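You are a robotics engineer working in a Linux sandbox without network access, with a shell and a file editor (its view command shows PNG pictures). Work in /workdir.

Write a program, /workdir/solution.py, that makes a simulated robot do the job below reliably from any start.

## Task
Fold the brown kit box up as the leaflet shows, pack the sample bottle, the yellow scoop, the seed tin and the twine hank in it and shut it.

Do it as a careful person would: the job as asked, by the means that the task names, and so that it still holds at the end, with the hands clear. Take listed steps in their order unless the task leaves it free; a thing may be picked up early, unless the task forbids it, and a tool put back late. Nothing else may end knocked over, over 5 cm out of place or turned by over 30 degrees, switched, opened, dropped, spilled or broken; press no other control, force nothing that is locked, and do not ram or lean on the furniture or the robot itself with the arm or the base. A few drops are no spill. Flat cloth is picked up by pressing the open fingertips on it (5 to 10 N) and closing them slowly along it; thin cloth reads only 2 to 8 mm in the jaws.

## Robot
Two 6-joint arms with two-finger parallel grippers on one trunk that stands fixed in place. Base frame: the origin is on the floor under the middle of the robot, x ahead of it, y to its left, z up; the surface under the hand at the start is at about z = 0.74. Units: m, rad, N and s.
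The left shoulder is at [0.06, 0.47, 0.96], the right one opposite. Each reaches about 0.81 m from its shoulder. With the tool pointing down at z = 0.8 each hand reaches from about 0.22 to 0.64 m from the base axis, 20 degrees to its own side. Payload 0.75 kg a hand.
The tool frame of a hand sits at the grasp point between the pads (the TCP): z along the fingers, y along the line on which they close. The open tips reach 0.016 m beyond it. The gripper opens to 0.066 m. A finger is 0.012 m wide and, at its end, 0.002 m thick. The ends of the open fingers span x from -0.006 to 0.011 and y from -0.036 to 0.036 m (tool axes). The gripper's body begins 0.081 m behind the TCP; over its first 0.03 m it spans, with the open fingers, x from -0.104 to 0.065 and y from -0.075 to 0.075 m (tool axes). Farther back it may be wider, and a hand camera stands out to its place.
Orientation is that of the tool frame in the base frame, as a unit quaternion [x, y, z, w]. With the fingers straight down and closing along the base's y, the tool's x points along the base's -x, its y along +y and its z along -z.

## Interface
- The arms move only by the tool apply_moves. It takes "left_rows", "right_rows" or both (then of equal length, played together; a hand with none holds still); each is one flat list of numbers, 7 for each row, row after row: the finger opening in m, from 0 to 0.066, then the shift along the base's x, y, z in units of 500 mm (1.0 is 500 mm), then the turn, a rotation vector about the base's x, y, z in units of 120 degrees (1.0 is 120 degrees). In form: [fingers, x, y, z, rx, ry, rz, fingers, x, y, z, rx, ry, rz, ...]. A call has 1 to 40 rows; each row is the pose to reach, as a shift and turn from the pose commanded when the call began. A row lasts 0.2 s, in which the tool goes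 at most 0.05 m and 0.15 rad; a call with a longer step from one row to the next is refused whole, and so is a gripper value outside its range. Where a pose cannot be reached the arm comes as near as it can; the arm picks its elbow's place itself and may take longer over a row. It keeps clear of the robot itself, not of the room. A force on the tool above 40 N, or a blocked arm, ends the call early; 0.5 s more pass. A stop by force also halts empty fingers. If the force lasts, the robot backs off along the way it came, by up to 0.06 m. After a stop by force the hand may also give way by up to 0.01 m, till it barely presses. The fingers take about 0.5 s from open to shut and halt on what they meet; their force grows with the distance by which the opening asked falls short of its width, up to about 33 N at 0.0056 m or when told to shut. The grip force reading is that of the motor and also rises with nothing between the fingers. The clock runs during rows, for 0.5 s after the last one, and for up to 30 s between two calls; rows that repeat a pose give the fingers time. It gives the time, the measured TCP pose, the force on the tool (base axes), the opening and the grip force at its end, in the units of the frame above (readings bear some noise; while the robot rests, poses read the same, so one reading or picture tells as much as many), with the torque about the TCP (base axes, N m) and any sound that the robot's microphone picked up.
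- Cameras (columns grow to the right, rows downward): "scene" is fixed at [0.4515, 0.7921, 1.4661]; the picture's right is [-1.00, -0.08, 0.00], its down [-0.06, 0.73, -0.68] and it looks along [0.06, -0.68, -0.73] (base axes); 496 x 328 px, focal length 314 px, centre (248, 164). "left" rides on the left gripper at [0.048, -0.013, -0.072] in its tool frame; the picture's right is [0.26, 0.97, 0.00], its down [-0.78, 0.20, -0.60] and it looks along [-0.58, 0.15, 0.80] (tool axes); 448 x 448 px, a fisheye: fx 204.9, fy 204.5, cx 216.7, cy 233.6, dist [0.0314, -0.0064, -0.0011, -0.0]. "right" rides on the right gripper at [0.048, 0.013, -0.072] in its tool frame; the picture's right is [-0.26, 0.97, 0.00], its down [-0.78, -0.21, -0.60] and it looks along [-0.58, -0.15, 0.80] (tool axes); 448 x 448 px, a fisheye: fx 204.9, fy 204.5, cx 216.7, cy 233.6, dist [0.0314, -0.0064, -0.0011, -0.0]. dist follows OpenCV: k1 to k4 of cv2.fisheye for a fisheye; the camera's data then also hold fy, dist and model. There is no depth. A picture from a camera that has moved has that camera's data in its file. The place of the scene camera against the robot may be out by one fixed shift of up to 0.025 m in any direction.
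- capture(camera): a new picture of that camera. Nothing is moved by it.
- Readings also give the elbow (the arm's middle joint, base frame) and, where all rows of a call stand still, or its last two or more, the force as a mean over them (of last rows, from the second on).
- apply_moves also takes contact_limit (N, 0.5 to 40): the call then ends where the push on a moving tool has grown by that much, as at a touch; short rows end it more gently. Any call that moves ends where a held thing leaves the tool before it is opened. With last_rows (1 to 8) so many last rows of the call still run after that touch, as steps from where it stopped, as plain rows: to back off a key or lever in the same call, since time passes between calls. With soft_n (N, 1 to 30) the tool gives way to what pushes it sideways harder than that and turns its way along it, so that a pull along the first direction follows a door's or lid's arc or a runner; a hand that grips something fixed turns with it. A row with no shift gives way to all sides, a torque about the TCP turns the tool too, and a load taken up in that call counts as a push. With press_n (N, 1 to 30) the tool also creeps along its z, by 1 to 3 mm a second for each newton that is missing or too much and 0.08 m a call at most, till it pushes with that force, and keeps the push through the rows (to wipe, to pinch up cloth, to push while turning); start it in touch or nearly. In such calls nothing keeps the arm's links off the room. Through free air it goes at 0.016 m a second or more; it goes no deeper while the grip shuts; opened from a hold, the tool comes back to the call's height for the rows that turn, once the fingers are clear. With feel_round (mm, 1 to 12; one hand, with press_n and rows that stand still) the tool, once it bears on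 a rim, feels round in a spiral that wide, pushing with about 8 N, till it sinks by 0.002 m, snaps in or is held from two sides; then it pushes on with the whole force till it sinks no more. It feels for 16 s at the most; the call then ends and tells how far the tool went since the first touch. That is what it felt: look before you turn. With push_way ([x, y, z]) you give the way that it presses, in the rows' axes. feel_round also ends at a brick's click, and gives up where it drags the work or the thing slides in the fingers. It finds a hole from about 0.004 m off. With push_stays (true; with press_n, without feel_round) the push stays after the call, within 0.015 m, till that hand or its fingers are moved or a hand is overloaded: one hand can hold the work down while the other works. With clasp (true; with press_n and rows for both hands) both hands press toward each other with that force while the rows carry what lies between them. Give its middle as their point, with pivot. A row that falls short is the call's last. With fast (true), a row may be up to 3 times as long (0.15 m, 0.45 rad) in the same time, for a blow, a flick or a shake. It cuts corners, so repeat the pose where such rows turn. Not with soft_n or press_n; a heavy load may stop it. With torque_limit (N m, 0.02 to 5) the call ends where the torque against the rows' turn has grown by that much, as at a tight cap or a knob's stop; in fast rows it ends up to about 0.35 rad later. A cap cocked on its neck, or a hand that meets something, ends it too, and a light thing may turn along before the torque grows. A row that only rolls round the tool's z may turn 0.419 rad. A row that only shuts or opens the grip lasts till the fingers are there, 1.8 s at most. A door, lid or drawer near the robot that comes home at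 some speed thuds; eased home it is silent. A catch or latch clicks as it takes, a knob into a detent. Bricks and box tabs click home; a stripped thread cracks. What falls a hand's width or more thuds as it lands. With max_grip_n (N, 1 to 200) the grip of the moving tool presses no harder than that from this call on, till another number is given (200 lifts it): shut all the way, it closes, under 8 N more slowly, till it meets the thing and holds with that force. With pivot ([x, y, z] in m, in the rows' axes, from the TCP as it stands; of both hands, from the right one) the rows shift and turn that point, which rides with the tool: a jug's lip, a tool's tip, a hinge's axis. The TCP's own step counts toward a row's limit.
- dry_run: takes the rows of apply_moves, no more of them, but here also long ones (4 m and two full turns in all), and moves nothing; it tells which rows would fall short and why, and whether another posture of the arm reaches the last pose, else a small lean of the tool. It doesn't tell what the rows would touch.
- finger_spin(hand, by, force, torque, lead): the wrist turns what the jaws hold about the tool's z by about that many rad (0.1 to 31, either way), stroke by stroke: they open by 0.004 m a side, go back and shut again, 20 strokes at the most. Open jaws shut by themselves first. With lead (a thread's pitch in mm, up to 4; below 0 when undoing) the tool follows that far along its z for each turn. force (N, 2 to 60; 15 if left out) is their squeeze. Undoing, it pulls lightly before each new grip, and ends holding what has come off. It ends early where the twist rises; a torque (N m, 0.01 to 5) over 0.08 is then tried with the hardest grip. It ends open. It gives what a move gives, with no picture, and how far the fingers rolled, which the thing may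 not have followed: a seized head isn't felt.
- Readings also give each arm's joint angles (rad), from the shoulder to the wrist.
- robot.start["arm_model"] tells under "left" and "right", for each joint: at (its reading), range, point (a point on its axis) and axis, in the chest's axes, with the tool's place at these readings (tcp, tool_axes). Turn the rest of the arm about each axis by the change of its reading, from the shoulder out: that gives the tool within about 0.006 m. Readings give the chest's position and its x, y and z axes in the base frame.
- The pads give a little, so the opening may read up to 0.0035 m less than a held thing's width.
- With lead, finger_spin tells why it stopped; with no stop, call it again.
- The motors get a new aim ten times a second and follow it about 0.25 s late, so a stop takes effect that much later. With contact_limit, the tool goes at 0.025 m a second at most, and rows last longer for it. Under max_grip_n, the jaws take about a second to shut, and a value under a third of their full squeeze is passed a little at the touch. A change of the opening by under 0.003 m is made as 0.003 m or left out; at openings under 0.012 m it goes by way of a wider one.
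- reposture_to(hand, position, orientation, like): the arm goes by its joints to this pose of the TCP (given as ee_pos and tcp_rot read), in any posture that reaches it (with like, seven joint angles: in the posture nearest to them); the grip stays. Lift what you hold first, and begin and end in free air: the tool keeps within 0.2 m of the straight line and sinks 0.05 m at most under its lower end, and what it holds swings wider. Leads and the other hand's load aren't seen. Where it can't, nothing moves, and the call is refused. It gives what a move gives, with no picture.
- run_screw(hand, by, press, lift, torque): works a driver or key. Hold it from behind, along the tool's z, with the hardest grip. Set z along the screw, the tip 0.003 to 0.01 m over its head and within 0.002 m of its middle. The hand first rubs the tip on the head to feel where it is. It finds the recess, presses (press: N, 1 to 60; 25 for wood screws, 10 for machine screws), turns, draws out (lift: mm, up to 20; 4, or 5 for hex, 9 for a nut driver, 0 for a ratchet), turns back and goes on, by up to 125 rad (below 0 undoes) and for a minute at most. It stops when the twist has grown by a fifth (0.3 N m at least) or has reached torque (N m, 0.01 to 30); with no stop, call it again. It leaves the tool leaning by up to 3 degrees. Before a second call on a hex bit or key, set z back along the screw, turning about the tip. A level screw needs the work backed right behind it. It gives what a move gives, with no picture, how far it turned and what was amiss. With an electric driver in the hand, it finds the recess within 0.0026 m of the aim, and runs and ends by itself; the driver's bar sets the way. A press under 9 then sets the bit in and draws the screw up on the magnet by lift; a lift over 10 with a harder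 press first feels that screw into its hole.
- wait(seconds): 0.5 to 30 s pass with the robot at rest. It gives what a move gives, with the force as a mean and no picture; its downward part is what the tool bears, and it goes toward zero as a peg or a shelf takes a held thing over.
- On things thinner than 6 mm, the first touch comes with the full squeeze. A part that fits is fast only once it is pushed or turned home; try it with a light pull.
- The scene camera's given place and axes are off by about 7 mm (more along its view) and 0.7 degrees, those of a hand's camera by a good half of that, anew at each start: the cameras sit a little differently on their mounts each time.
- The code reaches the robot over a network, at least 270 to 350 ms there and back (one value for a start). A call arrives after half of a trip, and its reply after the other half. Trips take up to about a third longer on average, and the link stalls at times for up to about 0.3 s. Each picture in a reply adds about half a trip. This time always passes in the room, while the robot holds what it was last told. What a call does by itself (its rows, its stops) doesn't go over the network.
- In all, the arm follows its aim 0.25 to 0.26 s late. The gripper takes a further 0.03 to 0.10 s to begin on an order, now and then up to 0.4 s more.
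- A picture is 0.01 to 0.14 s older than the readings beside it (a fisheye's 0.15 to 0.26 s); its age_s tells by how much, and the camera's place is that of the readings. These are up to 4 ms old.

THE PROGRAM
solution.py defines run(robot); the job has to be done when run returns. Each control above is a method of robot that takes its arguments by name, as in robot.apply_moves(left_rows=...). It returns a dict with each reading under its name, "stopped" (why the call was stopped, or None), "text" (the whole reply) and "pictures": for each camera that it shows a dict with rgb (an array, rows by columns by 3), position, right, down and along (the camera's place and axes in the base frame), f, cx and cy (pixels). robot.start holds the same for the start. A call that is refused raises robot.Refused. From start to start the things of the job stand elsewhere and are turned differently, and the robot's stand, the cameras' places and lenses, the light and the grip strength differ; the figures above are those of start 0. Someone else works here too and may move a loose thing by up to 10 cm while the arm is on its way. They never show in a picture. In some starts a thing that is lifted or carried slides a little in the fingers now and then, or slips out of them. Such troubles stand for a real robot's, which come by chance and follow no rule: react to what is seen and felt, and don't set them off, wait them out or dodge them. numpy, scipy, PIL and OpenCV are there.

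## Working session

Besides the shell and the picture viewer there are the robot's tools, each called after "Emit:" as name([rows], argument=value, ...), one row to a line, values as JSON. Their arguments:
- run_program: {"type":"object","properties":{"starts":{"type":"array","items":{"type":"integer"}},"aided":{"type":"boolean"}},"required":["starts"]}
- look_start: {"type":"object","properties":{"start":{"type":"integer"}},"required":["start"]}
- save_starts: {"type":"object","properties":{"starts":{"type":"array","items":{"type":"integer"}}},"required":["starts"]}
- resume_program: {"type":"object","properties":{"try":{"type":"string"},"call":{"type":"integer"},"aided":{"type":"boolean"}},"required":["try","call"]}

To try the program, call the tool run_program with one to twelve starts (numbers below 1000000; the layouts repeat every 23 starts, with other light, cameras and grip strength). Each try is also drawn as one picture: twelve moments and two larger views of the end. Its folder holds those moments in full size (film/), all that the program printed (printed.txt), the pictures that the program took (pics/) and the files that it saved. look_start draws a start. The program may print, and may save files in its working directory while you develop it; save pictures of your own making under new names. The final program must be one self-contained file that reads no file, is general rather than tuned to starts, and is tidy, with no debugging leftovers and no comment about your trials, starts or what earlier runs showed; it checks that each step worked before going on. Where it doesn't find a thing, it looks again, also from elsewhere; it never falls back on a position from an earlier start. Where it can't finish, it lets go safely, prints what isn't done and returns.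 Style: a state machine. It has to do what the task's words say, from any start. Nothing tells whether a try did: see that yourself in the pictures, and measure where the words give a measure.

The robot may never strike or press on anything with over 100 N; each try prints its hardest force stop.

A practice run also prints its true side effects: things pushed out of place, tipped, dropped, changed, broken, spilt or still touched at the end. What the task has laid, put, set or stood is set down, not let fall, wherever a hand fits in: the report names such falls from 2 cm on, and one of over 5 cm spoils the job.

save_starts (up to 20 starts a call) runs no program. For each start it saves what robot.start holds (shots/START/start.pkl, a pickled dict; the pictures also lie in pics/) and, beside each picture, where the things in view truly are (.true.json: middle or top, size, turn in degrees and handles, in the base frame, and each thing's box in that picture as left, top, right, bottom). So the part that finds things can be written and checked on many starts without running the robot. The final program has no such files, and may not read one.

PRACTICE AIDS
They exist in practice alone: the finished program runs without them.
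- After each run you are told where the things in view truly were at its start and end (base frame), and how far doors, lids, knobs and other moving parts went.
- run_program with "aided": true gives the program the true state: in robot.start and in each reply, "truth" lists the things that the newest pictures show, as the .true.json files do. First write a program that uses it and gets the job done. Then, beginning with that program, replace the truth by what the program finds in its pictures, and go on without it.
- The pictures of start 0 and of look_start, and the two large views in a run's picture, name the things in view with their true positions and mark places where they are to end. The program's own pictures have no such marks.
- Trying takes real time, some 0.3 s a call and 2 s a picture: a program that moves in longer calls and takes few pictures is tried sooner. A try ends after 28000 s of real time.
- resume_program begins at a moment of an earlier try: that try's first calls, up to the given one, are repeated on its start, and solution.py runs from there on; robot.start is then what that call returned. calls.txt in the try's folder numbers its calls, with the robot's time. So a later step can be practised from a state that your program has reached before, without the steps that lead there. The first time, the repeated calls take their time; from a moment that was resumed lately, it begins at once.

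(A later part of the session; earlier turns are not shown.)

```bash
cd /workdir; for s in 23 24 25 28; do echo == $s; grep -E " c[0-9]+ curl|^fold_up inner" runs/072_start$s/det.txt | cut -c1-120; done; for s in 23 24 25 28; do echo == $s; grep -E " c[0-9]+ (sweep|squeeze_home|press_ridge|roll) " runs/072_start$s/det.txt | tail -n +3| cut -c1-120; done
```

```text
== 23
fold_up inner psi68 r425 c133 t279+50 T=17(-11) I=3(+10) 
   c161 curl l 3,-116,67 3,-157,52 e5 F15/1 g44.4/44/0 
   c163 curl l -1,-85,2.4 -1,-130,2.4 e2 F18/13 g44.8/44/1 F3 T45 I14
   c165 curl l -3,-85,-0.0 -3,-111,31 e3 F18/16 g40.3/42/0 F-0 T95 I12
   c166 curl l -6,-87,7 -5,-150,7 e3 F8/-7 g63.3/66/0 T49 I3
== 24
fold_up inner psi68 r438 c121 t258+31 T=8(+10) I=14(-12) 
   c139 curl l 0,-115,68 1,-156,52 e4 F14/3 g43.8/44/0 
   c141 curl l -1,-84,2.5 -1,-128,2.4 e3 F17/14 g44.4/44/2 F3 T27 I36
   c143 curl l -3,-85,2.5 -2,-111,33 e2 F15/14 g40.3/42/0 F0 T74
   c144 curl l -3,-87,8 -4,-153,9 e2 F10/-8 g65.8/66/0 T37 I19
== 25
fold_up inner psi69 r432 c119 t260+31 T=4 I=17 
   c137 curl l 2,-116,71 2,-158,56 e2 F8/4 g44.2/44/0 
   c139 curl l -1,-84,2.5 -1,-128,2.3 e3 F17/15 g44.6/44/2 F5 T20 I42
   c141 curl l -1,-85,1.8 -1,-111,32 e2 F18/17 g40.0/42/0 F-0 T63 I50
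   c142 curl l -3,-88,7 -2,-152,7 e2 F9/-6 g63.7/66/0 T31 I26
== 28
fold_up inner psi70 r430 c120 t253+42 T=19 I=4(-4) 
   c143 curl l 2,-116,70 2,-157,55 e2 F10/4 g43.7/44/0 
   c145 curl l -0,-76,3.0 -0,-121,2.4 e10 F21/21 g45.2/44/5 F8 T50 I14
   c147 curl l 2,-75,1.3 2,-105,37 e4 F19/17 g46.6/48/0 F0 T95 I12
   c148 curl l 0,-77,5 1,-143,6 e2 F13/-9 g65.9/66/0 T50 I4
== 23
   c189 sweep l -0,-1,35 -0,-67,35 e3 F5/-1 g66.1/66/1 F91 rfe90 lfe92
   c191 sweep l -0,-39,100 -1,-68,41 e4 F12/4 g66.1/66/1 F76 L5 rfe88 lfe88
   c193 sweep l 1,-53,71 1,-69,37 e2 F15/7 g37.8/38/0 F84 T52 L2
   c194 sweep l 1,-33,42 1,-69,32 e5 F6/1 g37.8/39/1 F91 T87 I9 rfe90 ls89 lfe92
   c196 sweep l 1,-40,25 0,-69,25 e1 F9/5 g29.4/29/0 T97 I37 lfe91
   c198 squeeze_home l 1,-41,4.5 1,-70,8 e2 F5/3 g29.7/30/2 I54
   c199 squeeze_home l 1,-61,9 1,-69,9 e3 F9/-2 g8.0/0/33 T69 I111 L-1 flap2
   c200 squeeze_home l 1,-60,8 1,-69,9 e2 F4/3 g8.8/0/33 T75 I106 flap-0
   c201 roll l 3,-42,26 3,-91,30 e2 F9/-9 g49.7/50/0 T78 I101
   c202 roll l -1,-19,112 -1,-84,112 e2 F9/-8 g65.5/66/0 
   c204 press_ridge l -32,-63,84 33,-63,84 e1 F4/4 g65.5/66/0 
   c206 press_ridge l -31,-63,47 34,-63,47 e1 F15/14 g64.8/66/0 T81 I98
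   c207 press_ridge l -32,-63,90 33,-63,90 e1 F8/-8 g65.5/66/0 
== 24
   c167 sweep l -1,-0,35 -1,-66,35 e4 F3/-1 g66.1/66/2 F91 rfe93 lfe90
   c169 sweep l -1,-40,102 -1,-68,42 e5 F5/2 g65.8/66/0 F73 L5 rfe87 lfe88
   c171 sweep l 2,-52,71 2,-68,36 e3 F17/7 g38.0/38/0 F84 L1
   c172 sweep l 1,-31,42 1,-67,32 e5 F10/3 g38.0/39/0 F91 T70 I31 rs86 rfe97 lfe90
   c174 sweep l 1,-40,25 2,-69,25 e2 F4/4 g29.0/29/1 F87 T90 I48 rs89 rfe89
   c176 squeeze_home l 1,-42,5 1,-71,9 e1 F7/3 g29.3/30/2 T97 I60
   c177 squeeze_home l 1,-59,10 1,-67,10 e2 F9/-1 g8.1/0/31 F90 T69 I111 L-1 flap2
   c178 squeeze_home l 1,-59,7 1,-68,7 e3 F6/2 g8.7/0/33 T75 I105 flap0
   c179 roll l 1,-38,25 1,-87,30 e1 F10/-10 g49.9/50/0 I102
   c180 roll l -2,-19,110 -2,-84,110 e2 F10/-9 g65.8/66/0 
   c182 press_ridge l -32,-64,84 34,-64,84 e2 F7/3 g65.8/66/0 
   c184 press_ridge l -31,-63,47 35,-63,47 e2 F13/11 g65.8/66/0 T81 I98
   c185 press_ridge l -33,-63,88 33,-63,88 e2 F9/-9 g65.8/66/0 
== 25
   c165 sweep l 2,-1,35 2,-67,35 e4 F6/-2 g65.9/66/3 F91 rfe90 lfe90
   c167 sweep l 1,-38,101 0,-66,41 e5 F4/3 g65.4/66/1 F75 L5 rfe88 lfe88
   c169 sweep l 1,-52,71 1,-68,36 e3 F14/7 g38.1/38/0 F85 L1
   c170 sweep l 2,-32,42 3,-69,31 e5 F10/2 g38.1/39/0 F91 T60 I42 rfe90 lfe90
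   c172 sweep l 2,-41,25 2,-70,25 e3 F7/3 g28.8/29/0 F88 T90 I47
   c174 squeeze_home l 3,-42,5 3,-71,9 e3 F4/3 g29.3/30/2 T97 I57 ls90
   c175 squeeze_home l 3,-60,9 3,-68,9 e4 F5/-2 g8.2/0/30 F90 T69 I111 L-1 flap2
   c176 squeeze_home l 3,-60,7 3,-69,8 e3 F3/2 g8.6/0/31 T75 I106 flap0
   c177 roll l 5,-40,23 5,-89,28 e3 F9/-9 g49.9/50/0 I102
   c178 roll l -1,-19,110 -1,-85,110 e1 F8/-8 g65.9/66/0 
   c180 press_ridge l -32,-62,84 34,-62,84 e1 F6/6 g65.9/66/0 T77
   c182 press_ridge l -30,-62,47 36,-62,47 e3 F11/10 g65.8/66/0 T81 I98
   c183 press_ridge l -32,-63,90 33,-63,90 e1 F10/-10 g65.9/66/0 
== 28
   c171 sweep l 0,-1,34 0,-67,33 e4 F7/-3 g65.9/66/2 F90 T49 rfe92 lfe93
   c173 sweep l -1,-40,103 -2,-68,44 e6 F4/2 g65.3/66/0 F73 L5 rfe87 lfe87
   c175 sweep l 1,-53,72 2,-69,37 e2 F14/7 g38.5/38/0 F84 T52 L2 lfe89
   c176 sweep l 2,-31,41 2,-68,30 e7 F6/1 g38.9/39/1 F91 T89 I11 rs89 rfe95 ls90 lfe96
   c178 sweep l 2,-40,24 2,-68,24 e2 F7/5 g27.7/29/1 T98 I38 rs91 rfe92 lfe92
   c180 squeeze_home l 1,-40,4.7 1,-71,9 e2 F8/2 g31.3/30/1 I54 rfe90 lfe90
   c181 squeeze_home l 1,-60,10 1,-68,10 e2 F7/-1 g8.1/0/32 T70 I110 L-1 flap3
   c182 squeeze_home l 1,-60,6 1,-69,7 e3 F10/1 g8.8/0/33 T76 I104 flap-0
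   c183 roll l 1,-40,23 1,-89,28 e2 F9/-9 g49.5/50/0 T79 I100
   c184 roll l -1,-19,111 -1,-85,111 e1 F9/-9 g65.5/66/0 
   c186 press_ridge l -33,-64,84 33,-63,84 e1 F6/5 g65.5/66/0 
   c188 press_ridge l -30,-63,48 35,-63,48 e2 F13/13 g65.2/66/0 T81 I98
   c189 press_ridge l -33,-63,90 33,-63,90 e0 F9/-9 g65.5/66/0 
```

```bash
cd /workdir; grep -A60 "^push_over" runs/072_start23/det.txt | cut -c1-150
```

```text
push_over  c462 t1011+19 L=61 rbe=89(-5) 
   c470 take_over r 24,-67,94 24,-45,115 e3 F8/1 g30.4/30/0 L63 flap52
   c471 take_over l -43,22,159 -43,78,124 e2 F12/-5 g66.1/66/0 
   c472 take_over l 59,100,88 -8,100,88 e1 F12/2 g66.1/66/0 B90 lbe90
 #119 take_over  378,204,-15 d-2,2,0 t0 B=90 flap=52(-8) lbe=90(-5) 0.5s
   c474 take_over l 58,73,32 -8,73,32 e2 F4/3 g66.1/66/0 
 #120 take_over  377,204,-15 d-3,2,0 t0 0.1s
take_over  c469 t1030+14 B=90 L=63 lbe=90(-4) flap=52(-4) 
   c476 squeeze l 61,65,32 -5,65,31 e3 F2/-1 g66.1/66/0 L69 flap68 mv1,-7
   c476 squeeze r 25,-74,72 25,-52,93 e4 F4/2 g30.4/30/0 
 #121 squeeze  375,196,-15 d-4,1,-0 t0 L=69 flap=68 0.5s
squeeze  22,76 p2.1 c475 t1044+3 B=91 L=69 flap=68 
   c478 squeeze l 59,65,32 -7,65,31 e3 F7/0 g66.1/66/0 flap83 mv-0,-7
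   c478 squeeze r 25,-69,69 25,-47,90 e3 F16/1 g30.4/30/1 
 #122 squeeze  373,189,-15 d-4,1,-0 t0 flap=83(+4) 0.5s
squeeze  22,90 p3.0 c477 t1047+3 B=91 L=68(-4) flap=83(+4) 
   c480 squeeze l 60,71,31 -6,70,31 e3 F6/0 g66.1/66/0 flap94 mv1,-4
   c480 squeeze r 26,-59,71 26,-37,93 e4 F7/2 g30.8/30/1 
 #123 squeeze  372,186,-15 d-5,2,0 t0 flap=94 0.5s
squeeze  22,98 p3.4 c479 t1050+3 B=90 L=68(-4) flap=94 
   c482 squeeze l 60,68,31 -6,68,31 e3 F7/-1 g66.1/66/0 flap104 mv0,-4
   c482 squeeze r 26,-58,68 26,-36,89 e3 F10/2 g30.8/30/1 
 #124 squeeze  371,182,-15 d-5,2,-0 t0 flap=104 0.5s
squeeze  22,107 p3.8 c481 t1054+3 B=90 L=68 flap=104 
   c484 squeeze l 59,68,31 -7,68,31 e3 F7/0 g66.1/66/0 L78 mv-1,-4
   c484 squeeze r 25,-59,46 25,-37,67 e1 F6/0 g30.4/30/1 
 #125 squeeze  370,178,-15 d-4,2,-0 t0 L=78(-11) flap=105(+13) 0.5s
squeeze  12,105 p3.8 c483 t1057+3 B=91 L=78(-11) flap=105(+13) 
   c486 squeeze l 59,72,31 -7,72,31 e6 F10/0 g66.1/66/0 T91 I88 flap108
   c486 squeeze r 25,-54,45 25,-34,66 e16 F11/9 g29.4/30/0 
 #126 squeeze  369,177,-15 d-5,2,0 t0 T=91(-6) I=88(+6) flap=108(+25) 0.6s
squeeze  14,118 p3.8 c485 t1060+3 T=91(-6) I=88(+6) B=91 L=79 flap=108(+25) 
   c488 tuck l 60,71,31 -6,71,31 e5 F5/-0 g66.1/66/0 flap104
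   c488 tuck r 26,-57,45 26,-37,66 e16 F10/8 g29.0/30/0 
   c489 tuck l 57,99,99 -9,99,98 e1 F8/-7 g66.1/66/0 B86 L84 flap96
 #127 tuck  369,175,-15 d-4,2,0 t0 I=88(+6) B=86(+6) L=84(-7) flap=96(+36) 0.1s
tuck  c475 t1044+24 T=91(-6) I=88(+6) B=86(+6) L=84(-7) flap=96(+36) 
   c491 press l -45,-22,95 -45,-21,95 e2 F14/-4 g1.4/2/0 
   c492 press l -46,-31,62 -46,-30,61 e2 F1/-0 g1.4/2/0 
   c493 press r 25,-100,89 25,-75,107 e2 F16/-5 g30.4/30/0 flap91 mv1,-9
   c494 press l -48,-32,44 -48,-31,44 e3 F5/0 g1.0/2/0 L93 flap86
   c495 press l -45,-41,119 -45,19,91 e2 F8/-8 g66.1/66/0 
 #129 press  372,168,-16 d0,3,0 t0 I=88(+6) B=86(+9) L=93(-11) flap=86 2.4s
press  c490 t1068+15 B=86(+9) L=93(-11) flap=86 
   c498 press l -46,-26,78 -46,-24,77 e2 F12/4 g2.4/2/0 
   c499 press l -46,-33,47 -46,-30,46 e2 F4/-1 g2.4/2/0 
   c500 press r 25,-135,131 25,-110,149 e1 F8/-8 g30.4/30/0 
   c501 press l -45,-32,45 -45,-30,44 e2 F3/-1 g2.1/2/0 L96 flap84
   c502 press l -44,-43,119 -44,17,91 e2 F9/-9 g66.1/66/0 
 #131 press  371,167,-16 d-1,2,-0 t0 I=88(+6) B=87(+7) L=96(-13) 2.3s
press  c497 t1084+15 B=87(+7) L=96(-13) flap=84 
   c505 rise l -44,-42,119 -44,18,91 e2 F8/-8 g66.1/66/0 
   c507 rise r 30,-145,128 29,-102,158 e1 F8/-6 g52.5/52/0 
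end t1110 F=89 T=91 I=88 B=87 L=96 rs=90 ls=90 lfe=90 lbe=89 lw=88 rfe=90 rbe=90 rw=88 flap=84 ttle:-38,-18,12,-1 coop:36,30,12,2  tin:-47,37,12,-6 ha
```

```bash
cd /workdir && ls && wc -l src/*.py
```

```text
__pycache__
dev
fk
kin0.py
last.sh
mk.sh
o.sh
pics
runs
sheet.py
shots
solution.py
src
src_069
src_071
src_072
src_072pre
start0
t.py
t2.py
tl.py
tl2.py
v
   383 src/a_core.py
   433 src/b_model.py
   265 src/c_cell.py
   514 src/d_fold.py
   215 src/e_lid.py
   311 src/f_goods.py
   164 src/g_job.py
    98 src/z_dev.py
  2383 total
```

```bash
cd /workdir && cat src/a_core.py
```

```text
"""Folds the kit box as its leaflet shows, packs the four goods in it and shuts the lid.

The left hand folds while the right one holds the card down. Both hand cameras follow a jointed model of the box, and
every state of the job looks at its result before it hands over to the next.
Lengths are in mm and forces in N; creases, tilts and yaws are in degrees, joints in rad.
"""
import math
import re
from collections import Counter, namedtuple
from contextlib import suppress
from functools import cached_property
from itertools import product

import cv2
import numpy as np
from scipy.ndimage import gaussian_filter, map_coordinates
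from scipy.optimize import least_squares
from scipy.spatial.transform import Rotation

TABLE = 740.0
UP = np.array([0.0, 0.0, 1.0])
DOWNWARD = np.diag([-1.0, 1.0, -1.0])
TIPS = np.array([4.7, 0.0, 16.0])  # midway between the fingertips, in the tool's axes
OPEN = 66.0
FULL_GRIP = 200


class Trouble(Exception):
    """A step could not be carried through: the hands are freed, and it is taken up again."""


class Stopped(Trouble):
    """The robot ended a move early."""


class Lost(Trouble):
    """The picture does not agree with the model of the box."""


# ------------------------------------------------------------------------------------------------ geometry
def sin(degrees):
    return math.sin(math.radians(degrees))


def cos(degrees):
    return math.cos(math.radians(degrees))


def heading(degrees):
    return np.array([cos(degrees), sin(degrees)])


def bearing(v):
    return math.degrees(math.atan2(v[1], v[0]))


def wrap(degrees):
    return (degrees + 180) % 360 - 180


def spin(degrees):
    return np.exp(1j * np.radians(degrees))


def unit(v):
    return v / np.maximum(np.linalg.norm(v, axis=-1, keepdims=True), 1e-12)


def cross(a, b):
    return np.array([a[1] * b[2] - a[2] * b[1], a[2] * b[0] - a[0] * b[2], a[0] * b[1] - a[1] * b[0]])


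def about_y(a):
    c, s = math.cos(a), math.sin(a)
    return np.array([[c, 0, s], [0, 1, 0], [-s, 0, c]])


def about_z(a):
    c, s = math.cos(a), math.sin(a)
    return np.array([[c, -s, 0], [s, c, 0], [0, 0, 1]])


def turned(vector):
    return cv2.Rodrigues(np.asarray(vector, float))[0]


def turn_between(R0, R1):
    return Rotation.from_matrix(R1 @ R0.T).as_rotvec()


def tool_axes(x, z):
    return np.array([x, cross(z, x), z]).T


# ------------------------------------------------------------------------------------------------ the arms
Aim = namedtuple('Aim', 'p R grip rows load', defaults=(None, None, None, 1, None))
Aim.__doc__ = """A pose of the TCP to reach in at least so many rows, with the opening and the wrench to exert there."""
HOLD = Aim(rows=2)


def aim_at(point, R, on=TIPS, grip=None, rows=1, push=(0, 0, 0), through=None):
    """Brings the tool's point `on` to `point`; the push acts through that point, or through another of the tool."""
    lever = R @ (on if through is None else through)
    return Aim(point - R @ on, R, grip, rows, np.r_[push, cross(lever, push)])


class Arm:
    """Kinematics of one arm, and a model of its soft, sticking joints by which commands are corrected."""
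    LOW = np.array([-3.054, -1.815, 0.035, -3.054, -1.832, -3.054])
    HIGH = np.array([3.054, 1.2217, 3.106, 3.054, 2.199, 3.054])
    STIFFNESS = np.array([162, 200, 305, 67, 165, 13]) * 1e3
    PLAY = np.array([2.8, 18.6, 7, 2.7, 3.7, 3]) / 1e3
    ELBOW, FOREARM, HAND = np.array([59.6, 0, 300]), 300, 199.7

    def __init__(self, rig, name):
        self.rig, self.name = rig, name
        self.side = 1 if name == 'right' else -1
        self.shoulder = np.array([60, -470.0 * self.side, 960])
        self.error = np.zeros(6)  # what the joints truly stand at, beyond their readings
        self.shift, self.twist = np.zeros(3), np.eye(3)  # and where the hand then still lies off
        self.offset = np.zeros(6)  # what the joints miss their aim by
        self.resync(self.gap)

    def forward(self, q):
        upper = about_z(self.side * q[0]) @ about_y(q[1])
        fore = upper @ about_y(q[2])
        R = fore @ about_z(self.side * q[3]) @ about_y(q[4]) @ about_z(self.side * q[5])
        return self.shoulder + upper @ self.ELBOW + fore[:, 2] * self.FOREARM + R[:, 2] * self.HAND, R

    def inverse(self, p, R, near=None):
        wrist = p - self.HAND * R[:, 2] - self.shoulder
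        pan, r = math.atan2(wrist[1], wrist[0]), math.hypot(wrist[0], wrist[1])
        span, upper = math.hypot(r, wrist[2]), math.hypot(*self.ELBOW)
        c = (upper ** 2 + span ** 2 - self.FOREARM ** 2) / (2 * upper * span)
        if abs(c) > 1:
            return None
        lift = math.atan2(r, wrist[2]) - math.acos(c)
        pitch = math.atan2(r - upper * math.sin(lift), wrist[2] - upper * math.cos(lift))
        lift -= math.atan2(self.ELBOW[0], self.ELBOW[2])
        M = (about_z(pan) @ about_y(pitch)).T @ R
        q = np.array([self.side * pan, lift, pitch - lift, self.side * math.atan2(M[1, 2], M[0, 2]),
                      math.acos(min(1, max(-1, M[2, 2]))), self.side * math.atan2(M[2, 1], -M[2, 0])])
        if near is None:
            return q
        flipped = q * [1, 1, 1, 1, -1, 1] + [0, 0, 0, math.pi, 0, math.pi]
        return min((near + (c - near + math.pi) % math.tau - math.pi for c in (q, flipped)),
                   key=lambda c: abs(c - near).sum())

    def jacobian(self, q):
        upper = about_z(self.side * q[0]) @ about_y(q[1])
        fore = upper @ about_y(q[2])
        wrist = fore @ about_z(self.side * q[3])
        z = (wrist @ about_y(q[4]))[:, 2]
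        hand = z * self.HAND
        from_elbow = hand + fore[:, 2] * self.FOREARM
        whole = from_elbow + upper @ self.ELBOW
        axes = np.array([UP * self.side, upper[:, 1], upper[:, 1], self.side * fore[:, 2], wrist[:, 1], self.side * z])
        return np.r_[np.cross(axes, [whole, whole, from_elbow, hand, hand, hand]).T, axes.T]

    def sag(self, q):
        upper, fore = math.sin(q[1]), math.sin(q[1] + q[2])
        return -2 * self.jacobian(q)[2] / self.STIFFNESS + [0, 0.017 * upper + 0.0133 * fore, 0.004 * fore, 0, 0, 0]

    def joints_for(self, aim, near=None):
        return self.inverse(aim.p - self.shift, self.twist.T @ aim.R, near)

    def margin(self, aims):
        """How far, in rad, the arm keeps from its limits and from a straight wrist or elbow along these aims."""
        q, least = None, 9
        for aim in aims:
            q = self.joints_for(aim, q)
            if q is None:
                return -9
            least = min(least, (self.HIGH - q).min(), (q - self.LOW).min(), q[4] - 0.22, q[2] - 0.76)
        return least

    def easiest(self, choices, path):
        """The choice whose path the arm can follow with the least turning."""
        def effort(choice):
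            q = self.joints_for(path(choice)[0])
            return abs(q - self.q).max() + 0.7 * abs(q[5])
        choices = [choice for choice in choices if self.margin(path(choice)) > 0.05]
        if not choices:
            raise Trouble(f'out of the {self.name} hand\'s reach')
        return min(choices, key=effort)

    def reading(self, name):
        return np.array(self.rig.reply[f'{self.name}_{name}'], float)

    @property
    def gap(self):
        return float(self.reading('gripper_width')) * 1000

    @property
    def squeeze(self):
        return float(self.reading('grasp_force'))

    def read_joints(self):
        q = self.reading('joint angles')[[0, 1, 3, 4, 5, 6]]
        return self.inverse(self.reading('ee_pos') * 1000, self.forward(q)[1], q)

    def placed(self, q):
        p, R = self.forward(q)
        return p + self.shift, self.twist @ R

    def pose(self):
        return self.placed(self.read_joints() + self.error)

    def fingertips(self):
        p, R = self.pose()
        return [p + R @ (TIPS + [0, sign * self.gap / 2, 0]) for sign in (-1, 1)]

    @property
    def force(self):
        return self.reading('contact_force')

    def correct(self, error, shift, twist):
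        """Takes a new estimate of the readings' errors; the hand stays where it is."""
        self.q = self.q + error - self.error
        self.error, self.shift, self.twist = error, shift, twist
        self.aim = Aim(*self.placed(self.q), *self.aim[2:])

    def displace(self, shift):
        """Moves the standing aim to where a hand that is held fast really is."""
        self.aim = self.aim._replace(p=self.aim.p + shift)
        self.q = self.solve([self.aim])[0]

    def resync(self, grip):
        """Works out the standing command after a stop, which leaves the hand barely pressing."""
        q = self.read_joints()
        self.command = self.forward(q - self.sag(q))
        self.q, self.aim = q + self.error, Aim(*self.pose(), grip, 1, np.zeros(6))
        self.sliding, self.unsure = np.zeros(6), True

    def steps(self, aims, speed, turn):
        """Cuts a path into one aim for each row."""
        last, rows = self.aim, []
        for aim in aims:
            p, R = last.p if aim.p is None else aim.p, last.R if aim.R is None else aim.R
            grip = last.grip if aim.grip is None else min(max(aim.grip, 0), OPEN)
            load = aim.load if aim.load is not None else last.load * (aim.p is None)
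            swing = turn_between(last.R, R)
            count = math.ceil(max(np.linalg.norm(p - last.p) / speed, np.linalg.norm(swing) / turn, aim.rows) - 1e-6)
            for f in np.arange(1, count + 1) / count:
                rows.append(Aim(last.p + (p - last.p) * f, turned(swing * f) @ last.R,
                                last.grip + (grip - last.grip) * f, 1, last.load + (load - last.load) * f))
            last = rows[-1]
        return rows

    def solve(self, steps):
        q, path = self.q, []
        for step in steps:
            q = self.joints_for(step, q)
            if q is None or (q > self.HIGH).any() or (q < self.LOW).any() or abs(q[4]) < 0.18:
                raise Trouble(f'out of the {self.name} hand\'s reach')
            path.append(q)
        return path

    def commands(self, steps, path):
        """The poses to command so that the joints, with their sag, friction and load, come to rest on the path."""
        out = []
        for step, q in zip(steps, path):
            if np.linalg.norm(step.load[:3]) > 1:
                self.sliding = np.clip((q - self.q) / PP['w'] + [0, PP['b'] * (step.load[2] < -12), 0, 0, 0, 0], -1, 1)
            else:
                self.sliding = np.clip(self.sliding + (q - self.q) / 0.002, -1, 1)
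            self.q, self.aim = q, step
            lead = self.PLAY * self.sliding + self.jacobian(q).T @ step.load / self.STIFFNESS
            out.append((*self.forward(q - self.error - self.offset - self.sag(q) + lead), step.grip))
        return out

    def go(self, *aims, **options):
        self.rig.move({self: aims}, **options)

    def reposture(self, aim):
        """Goes to a pose by the joints, after which the standing command is known exactly."""
        q = self.joints_for(aim)
        if q is None:
            raise Trouble(f'out of the {self.name} hand\'s reach')
        p, R = self.forward(q - self.error - self.sag(q))
        self.rig.call('reposture_to', hand=self.name, position=(p / 1000).tolist(),
                      orientation=Rotation.from_matrix(R).as_quat().tolist(), like=np.insert(q, 2, 0).tolist())
        self.command, self.q, self.aim = (p, R), q, Aim(aim.p, aim.R, self.aim.grip, 1, np.zeros(6))
        self.sliding, self.offset, self.unsure = np.zeros(6), np.zeros(6), False

    def travel(self, aim, height):
        """Rises to the height at least, swings over by the joints and comes down on the aim."""
        start, end = (Aim(np.r_[a.p[:2], max(height, a.p[2])], a.R, grip) for a, grip in ((self.aim, None), (aim, aim.grip)))
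        q0, q1 = self.joints_for(start, self.q), self.joints_for(end)
        if q0 is None or q1 is None:
            raise Trouble(f'out of the {self.name} hand\'s reach')
        way = [start]
        if self.unsure:
            self.go(start, speed=45)
            self.reposture(end)
            way, start, q0 = [], end, q1
        for f in np.linspace(0, 1, int(abs(q1 - q0).max() / 0.3) + 2)[1:]:
            p, R = self.placed(q0 + (q1 - q0) * f)
            way.append(Aim(np.r_[p[:2], start.p[2] + (end.p[2] - start.p[2]) * f], R, aim.grip))
        self.go(*way, Aim(aim.p, aim.R, aim.grip), HOLD, speed=45, turn=0.14)
        self.offset += 0.35 * (self.read_joints() + self.error - self.q) - 0.15 * self.offset


class Rig:
    """The robot: plays paths on one arm or both, and keeps the last reply."""

    def __init__(self, robot):
        self.robot, self.reply = robot, robot.start
        self.left, self.right = Arm(self, 'left'), Arm(self, 'right')
        self.pin = None  # the aim with which the right hand holds the card down
        self.clicks = 0

    def call(self, tool, **arguments):
        try:
            self.reply = getattr(self.robot, tool)(**arguments)
        except self.robot.Refused as refusal:
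            for arm in (self.left, self.right):
                arm.resync(arm.aim.grip)
            raise Trouble(f'refused: {refusal}') from None
        self.clicks += sum(line.count('click') for line in self.reply['text'].splitlines() if 'heard' in line)

    @staticmethod
    def within_limits(starts, commands):
        """Adds rows wherever one of the arms would have to take too long a step."""
        rows = {arm: [] for arm in commands}
        for ends in zip(*commands.values()):
            moves = [(a[0], a[1], b[0] - a[0], turn_between(a[1], b[1]), b[2]) for a, b in zip(starts, ends)]
            count = math.ceil(max(max(np.linalg.norm(m[2]) / 48, np.linalg.norm(m[3]) / 0.145, 1) for m in moves))
            for arm, (p, R, shift, swing, grip) in zip(rows, moves):
                rows[arm] += [(p + shift * f, turned(swing * f) @ R, grip) for f in np.arange(1, count + 1) / count]
            starts = ends
        return rows

    def send(self, rows, options):
        """Plays as many of the rows as one call takes, and tells how many those were."""
        count = min(40, len(next(iter(rows.values()))))
        flat = {}
        for arm, own in rows.items():
            p0, R0 = arm.command
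            flat[arm] = np.array([np.r_[grip / 1000, (p - p0) / 500, turn_between(R0, R) / math.radians(120)]
                                  for p, R, grip in own[:count]])
            count = min([count, *np.flatnonzero(np.linalg.norm(flat[arm][:, 4:], axis=1) > 1.24)])
            flat[arm][:, 0] = flat[arm][:, 0].clip(0, OPEN / 1000)
        self.call('apply_moves', **{f'{arm.name}_rows': flat[arm][:count].ravel().tolist() for arm in rows}, **options)
        for arm, own in rows.items():
            arm.command = own[count - 1][:2]
        return count

    def move(self, paths, speed=24, turn=0.11, grip_n=None):
        """Plays a path of aims on each arm given; speed and turn are the most for one row."""
        steps = {arm: arm.steps(aims, speed, turn) for arm, aims in paths.items()}
        longest = max(map(len, steps.values()))
        steps = {arm: own + own[-1:] * (longest - len(own)) for arm, own in steps.items()}
        joints = {arm: arm.solve(own) for arm, own in steps.items()}
        rows = {arm: arm.commands(own, joints[arm]) for arm, own in steps.items()}
        options = {} if grip_n is None else {'max_grip_n': float(grip_n)}
        while len(next(iter(rows.values()))):
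            rows = self.within_limits([arm.command for arm in rows], rows)
            done = self.send(rows, options)
            if self.reply['stopped']:
                row = re.search(r'stopped in row (\d+)', self.reply['text'])
                slipped = row and 'held thing' in self.reply['text']
                for arm, own in rows.items():
                    planned = arm.q, arm.aim
                    arm.resync(arm.gap)
                    if slipped:
                        arm.q, arm.aim = planned
                if not slipped:
                    why = str(self.reply['stopped'])
                    self.press_again(paths)
                    raise Stopped(why)
                done = max(1, min(int(row.group(1)), len(own) - 1))
            rows = {arm: own[done:] for arm, own in rows.items()}

    def press_again(self, moved):
        """A stop also takes the push off the hand that stood still."""
        pin, self.pin = self.pin, None
        for arm in (self.left, self.right):
            if arm not in moved:
                arm.resync(arm.aim.grip)
        if pin and self.right not in moved:
            self.right.go(pin._replace(rows=3), HOLD)
            self.pin = pin
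```

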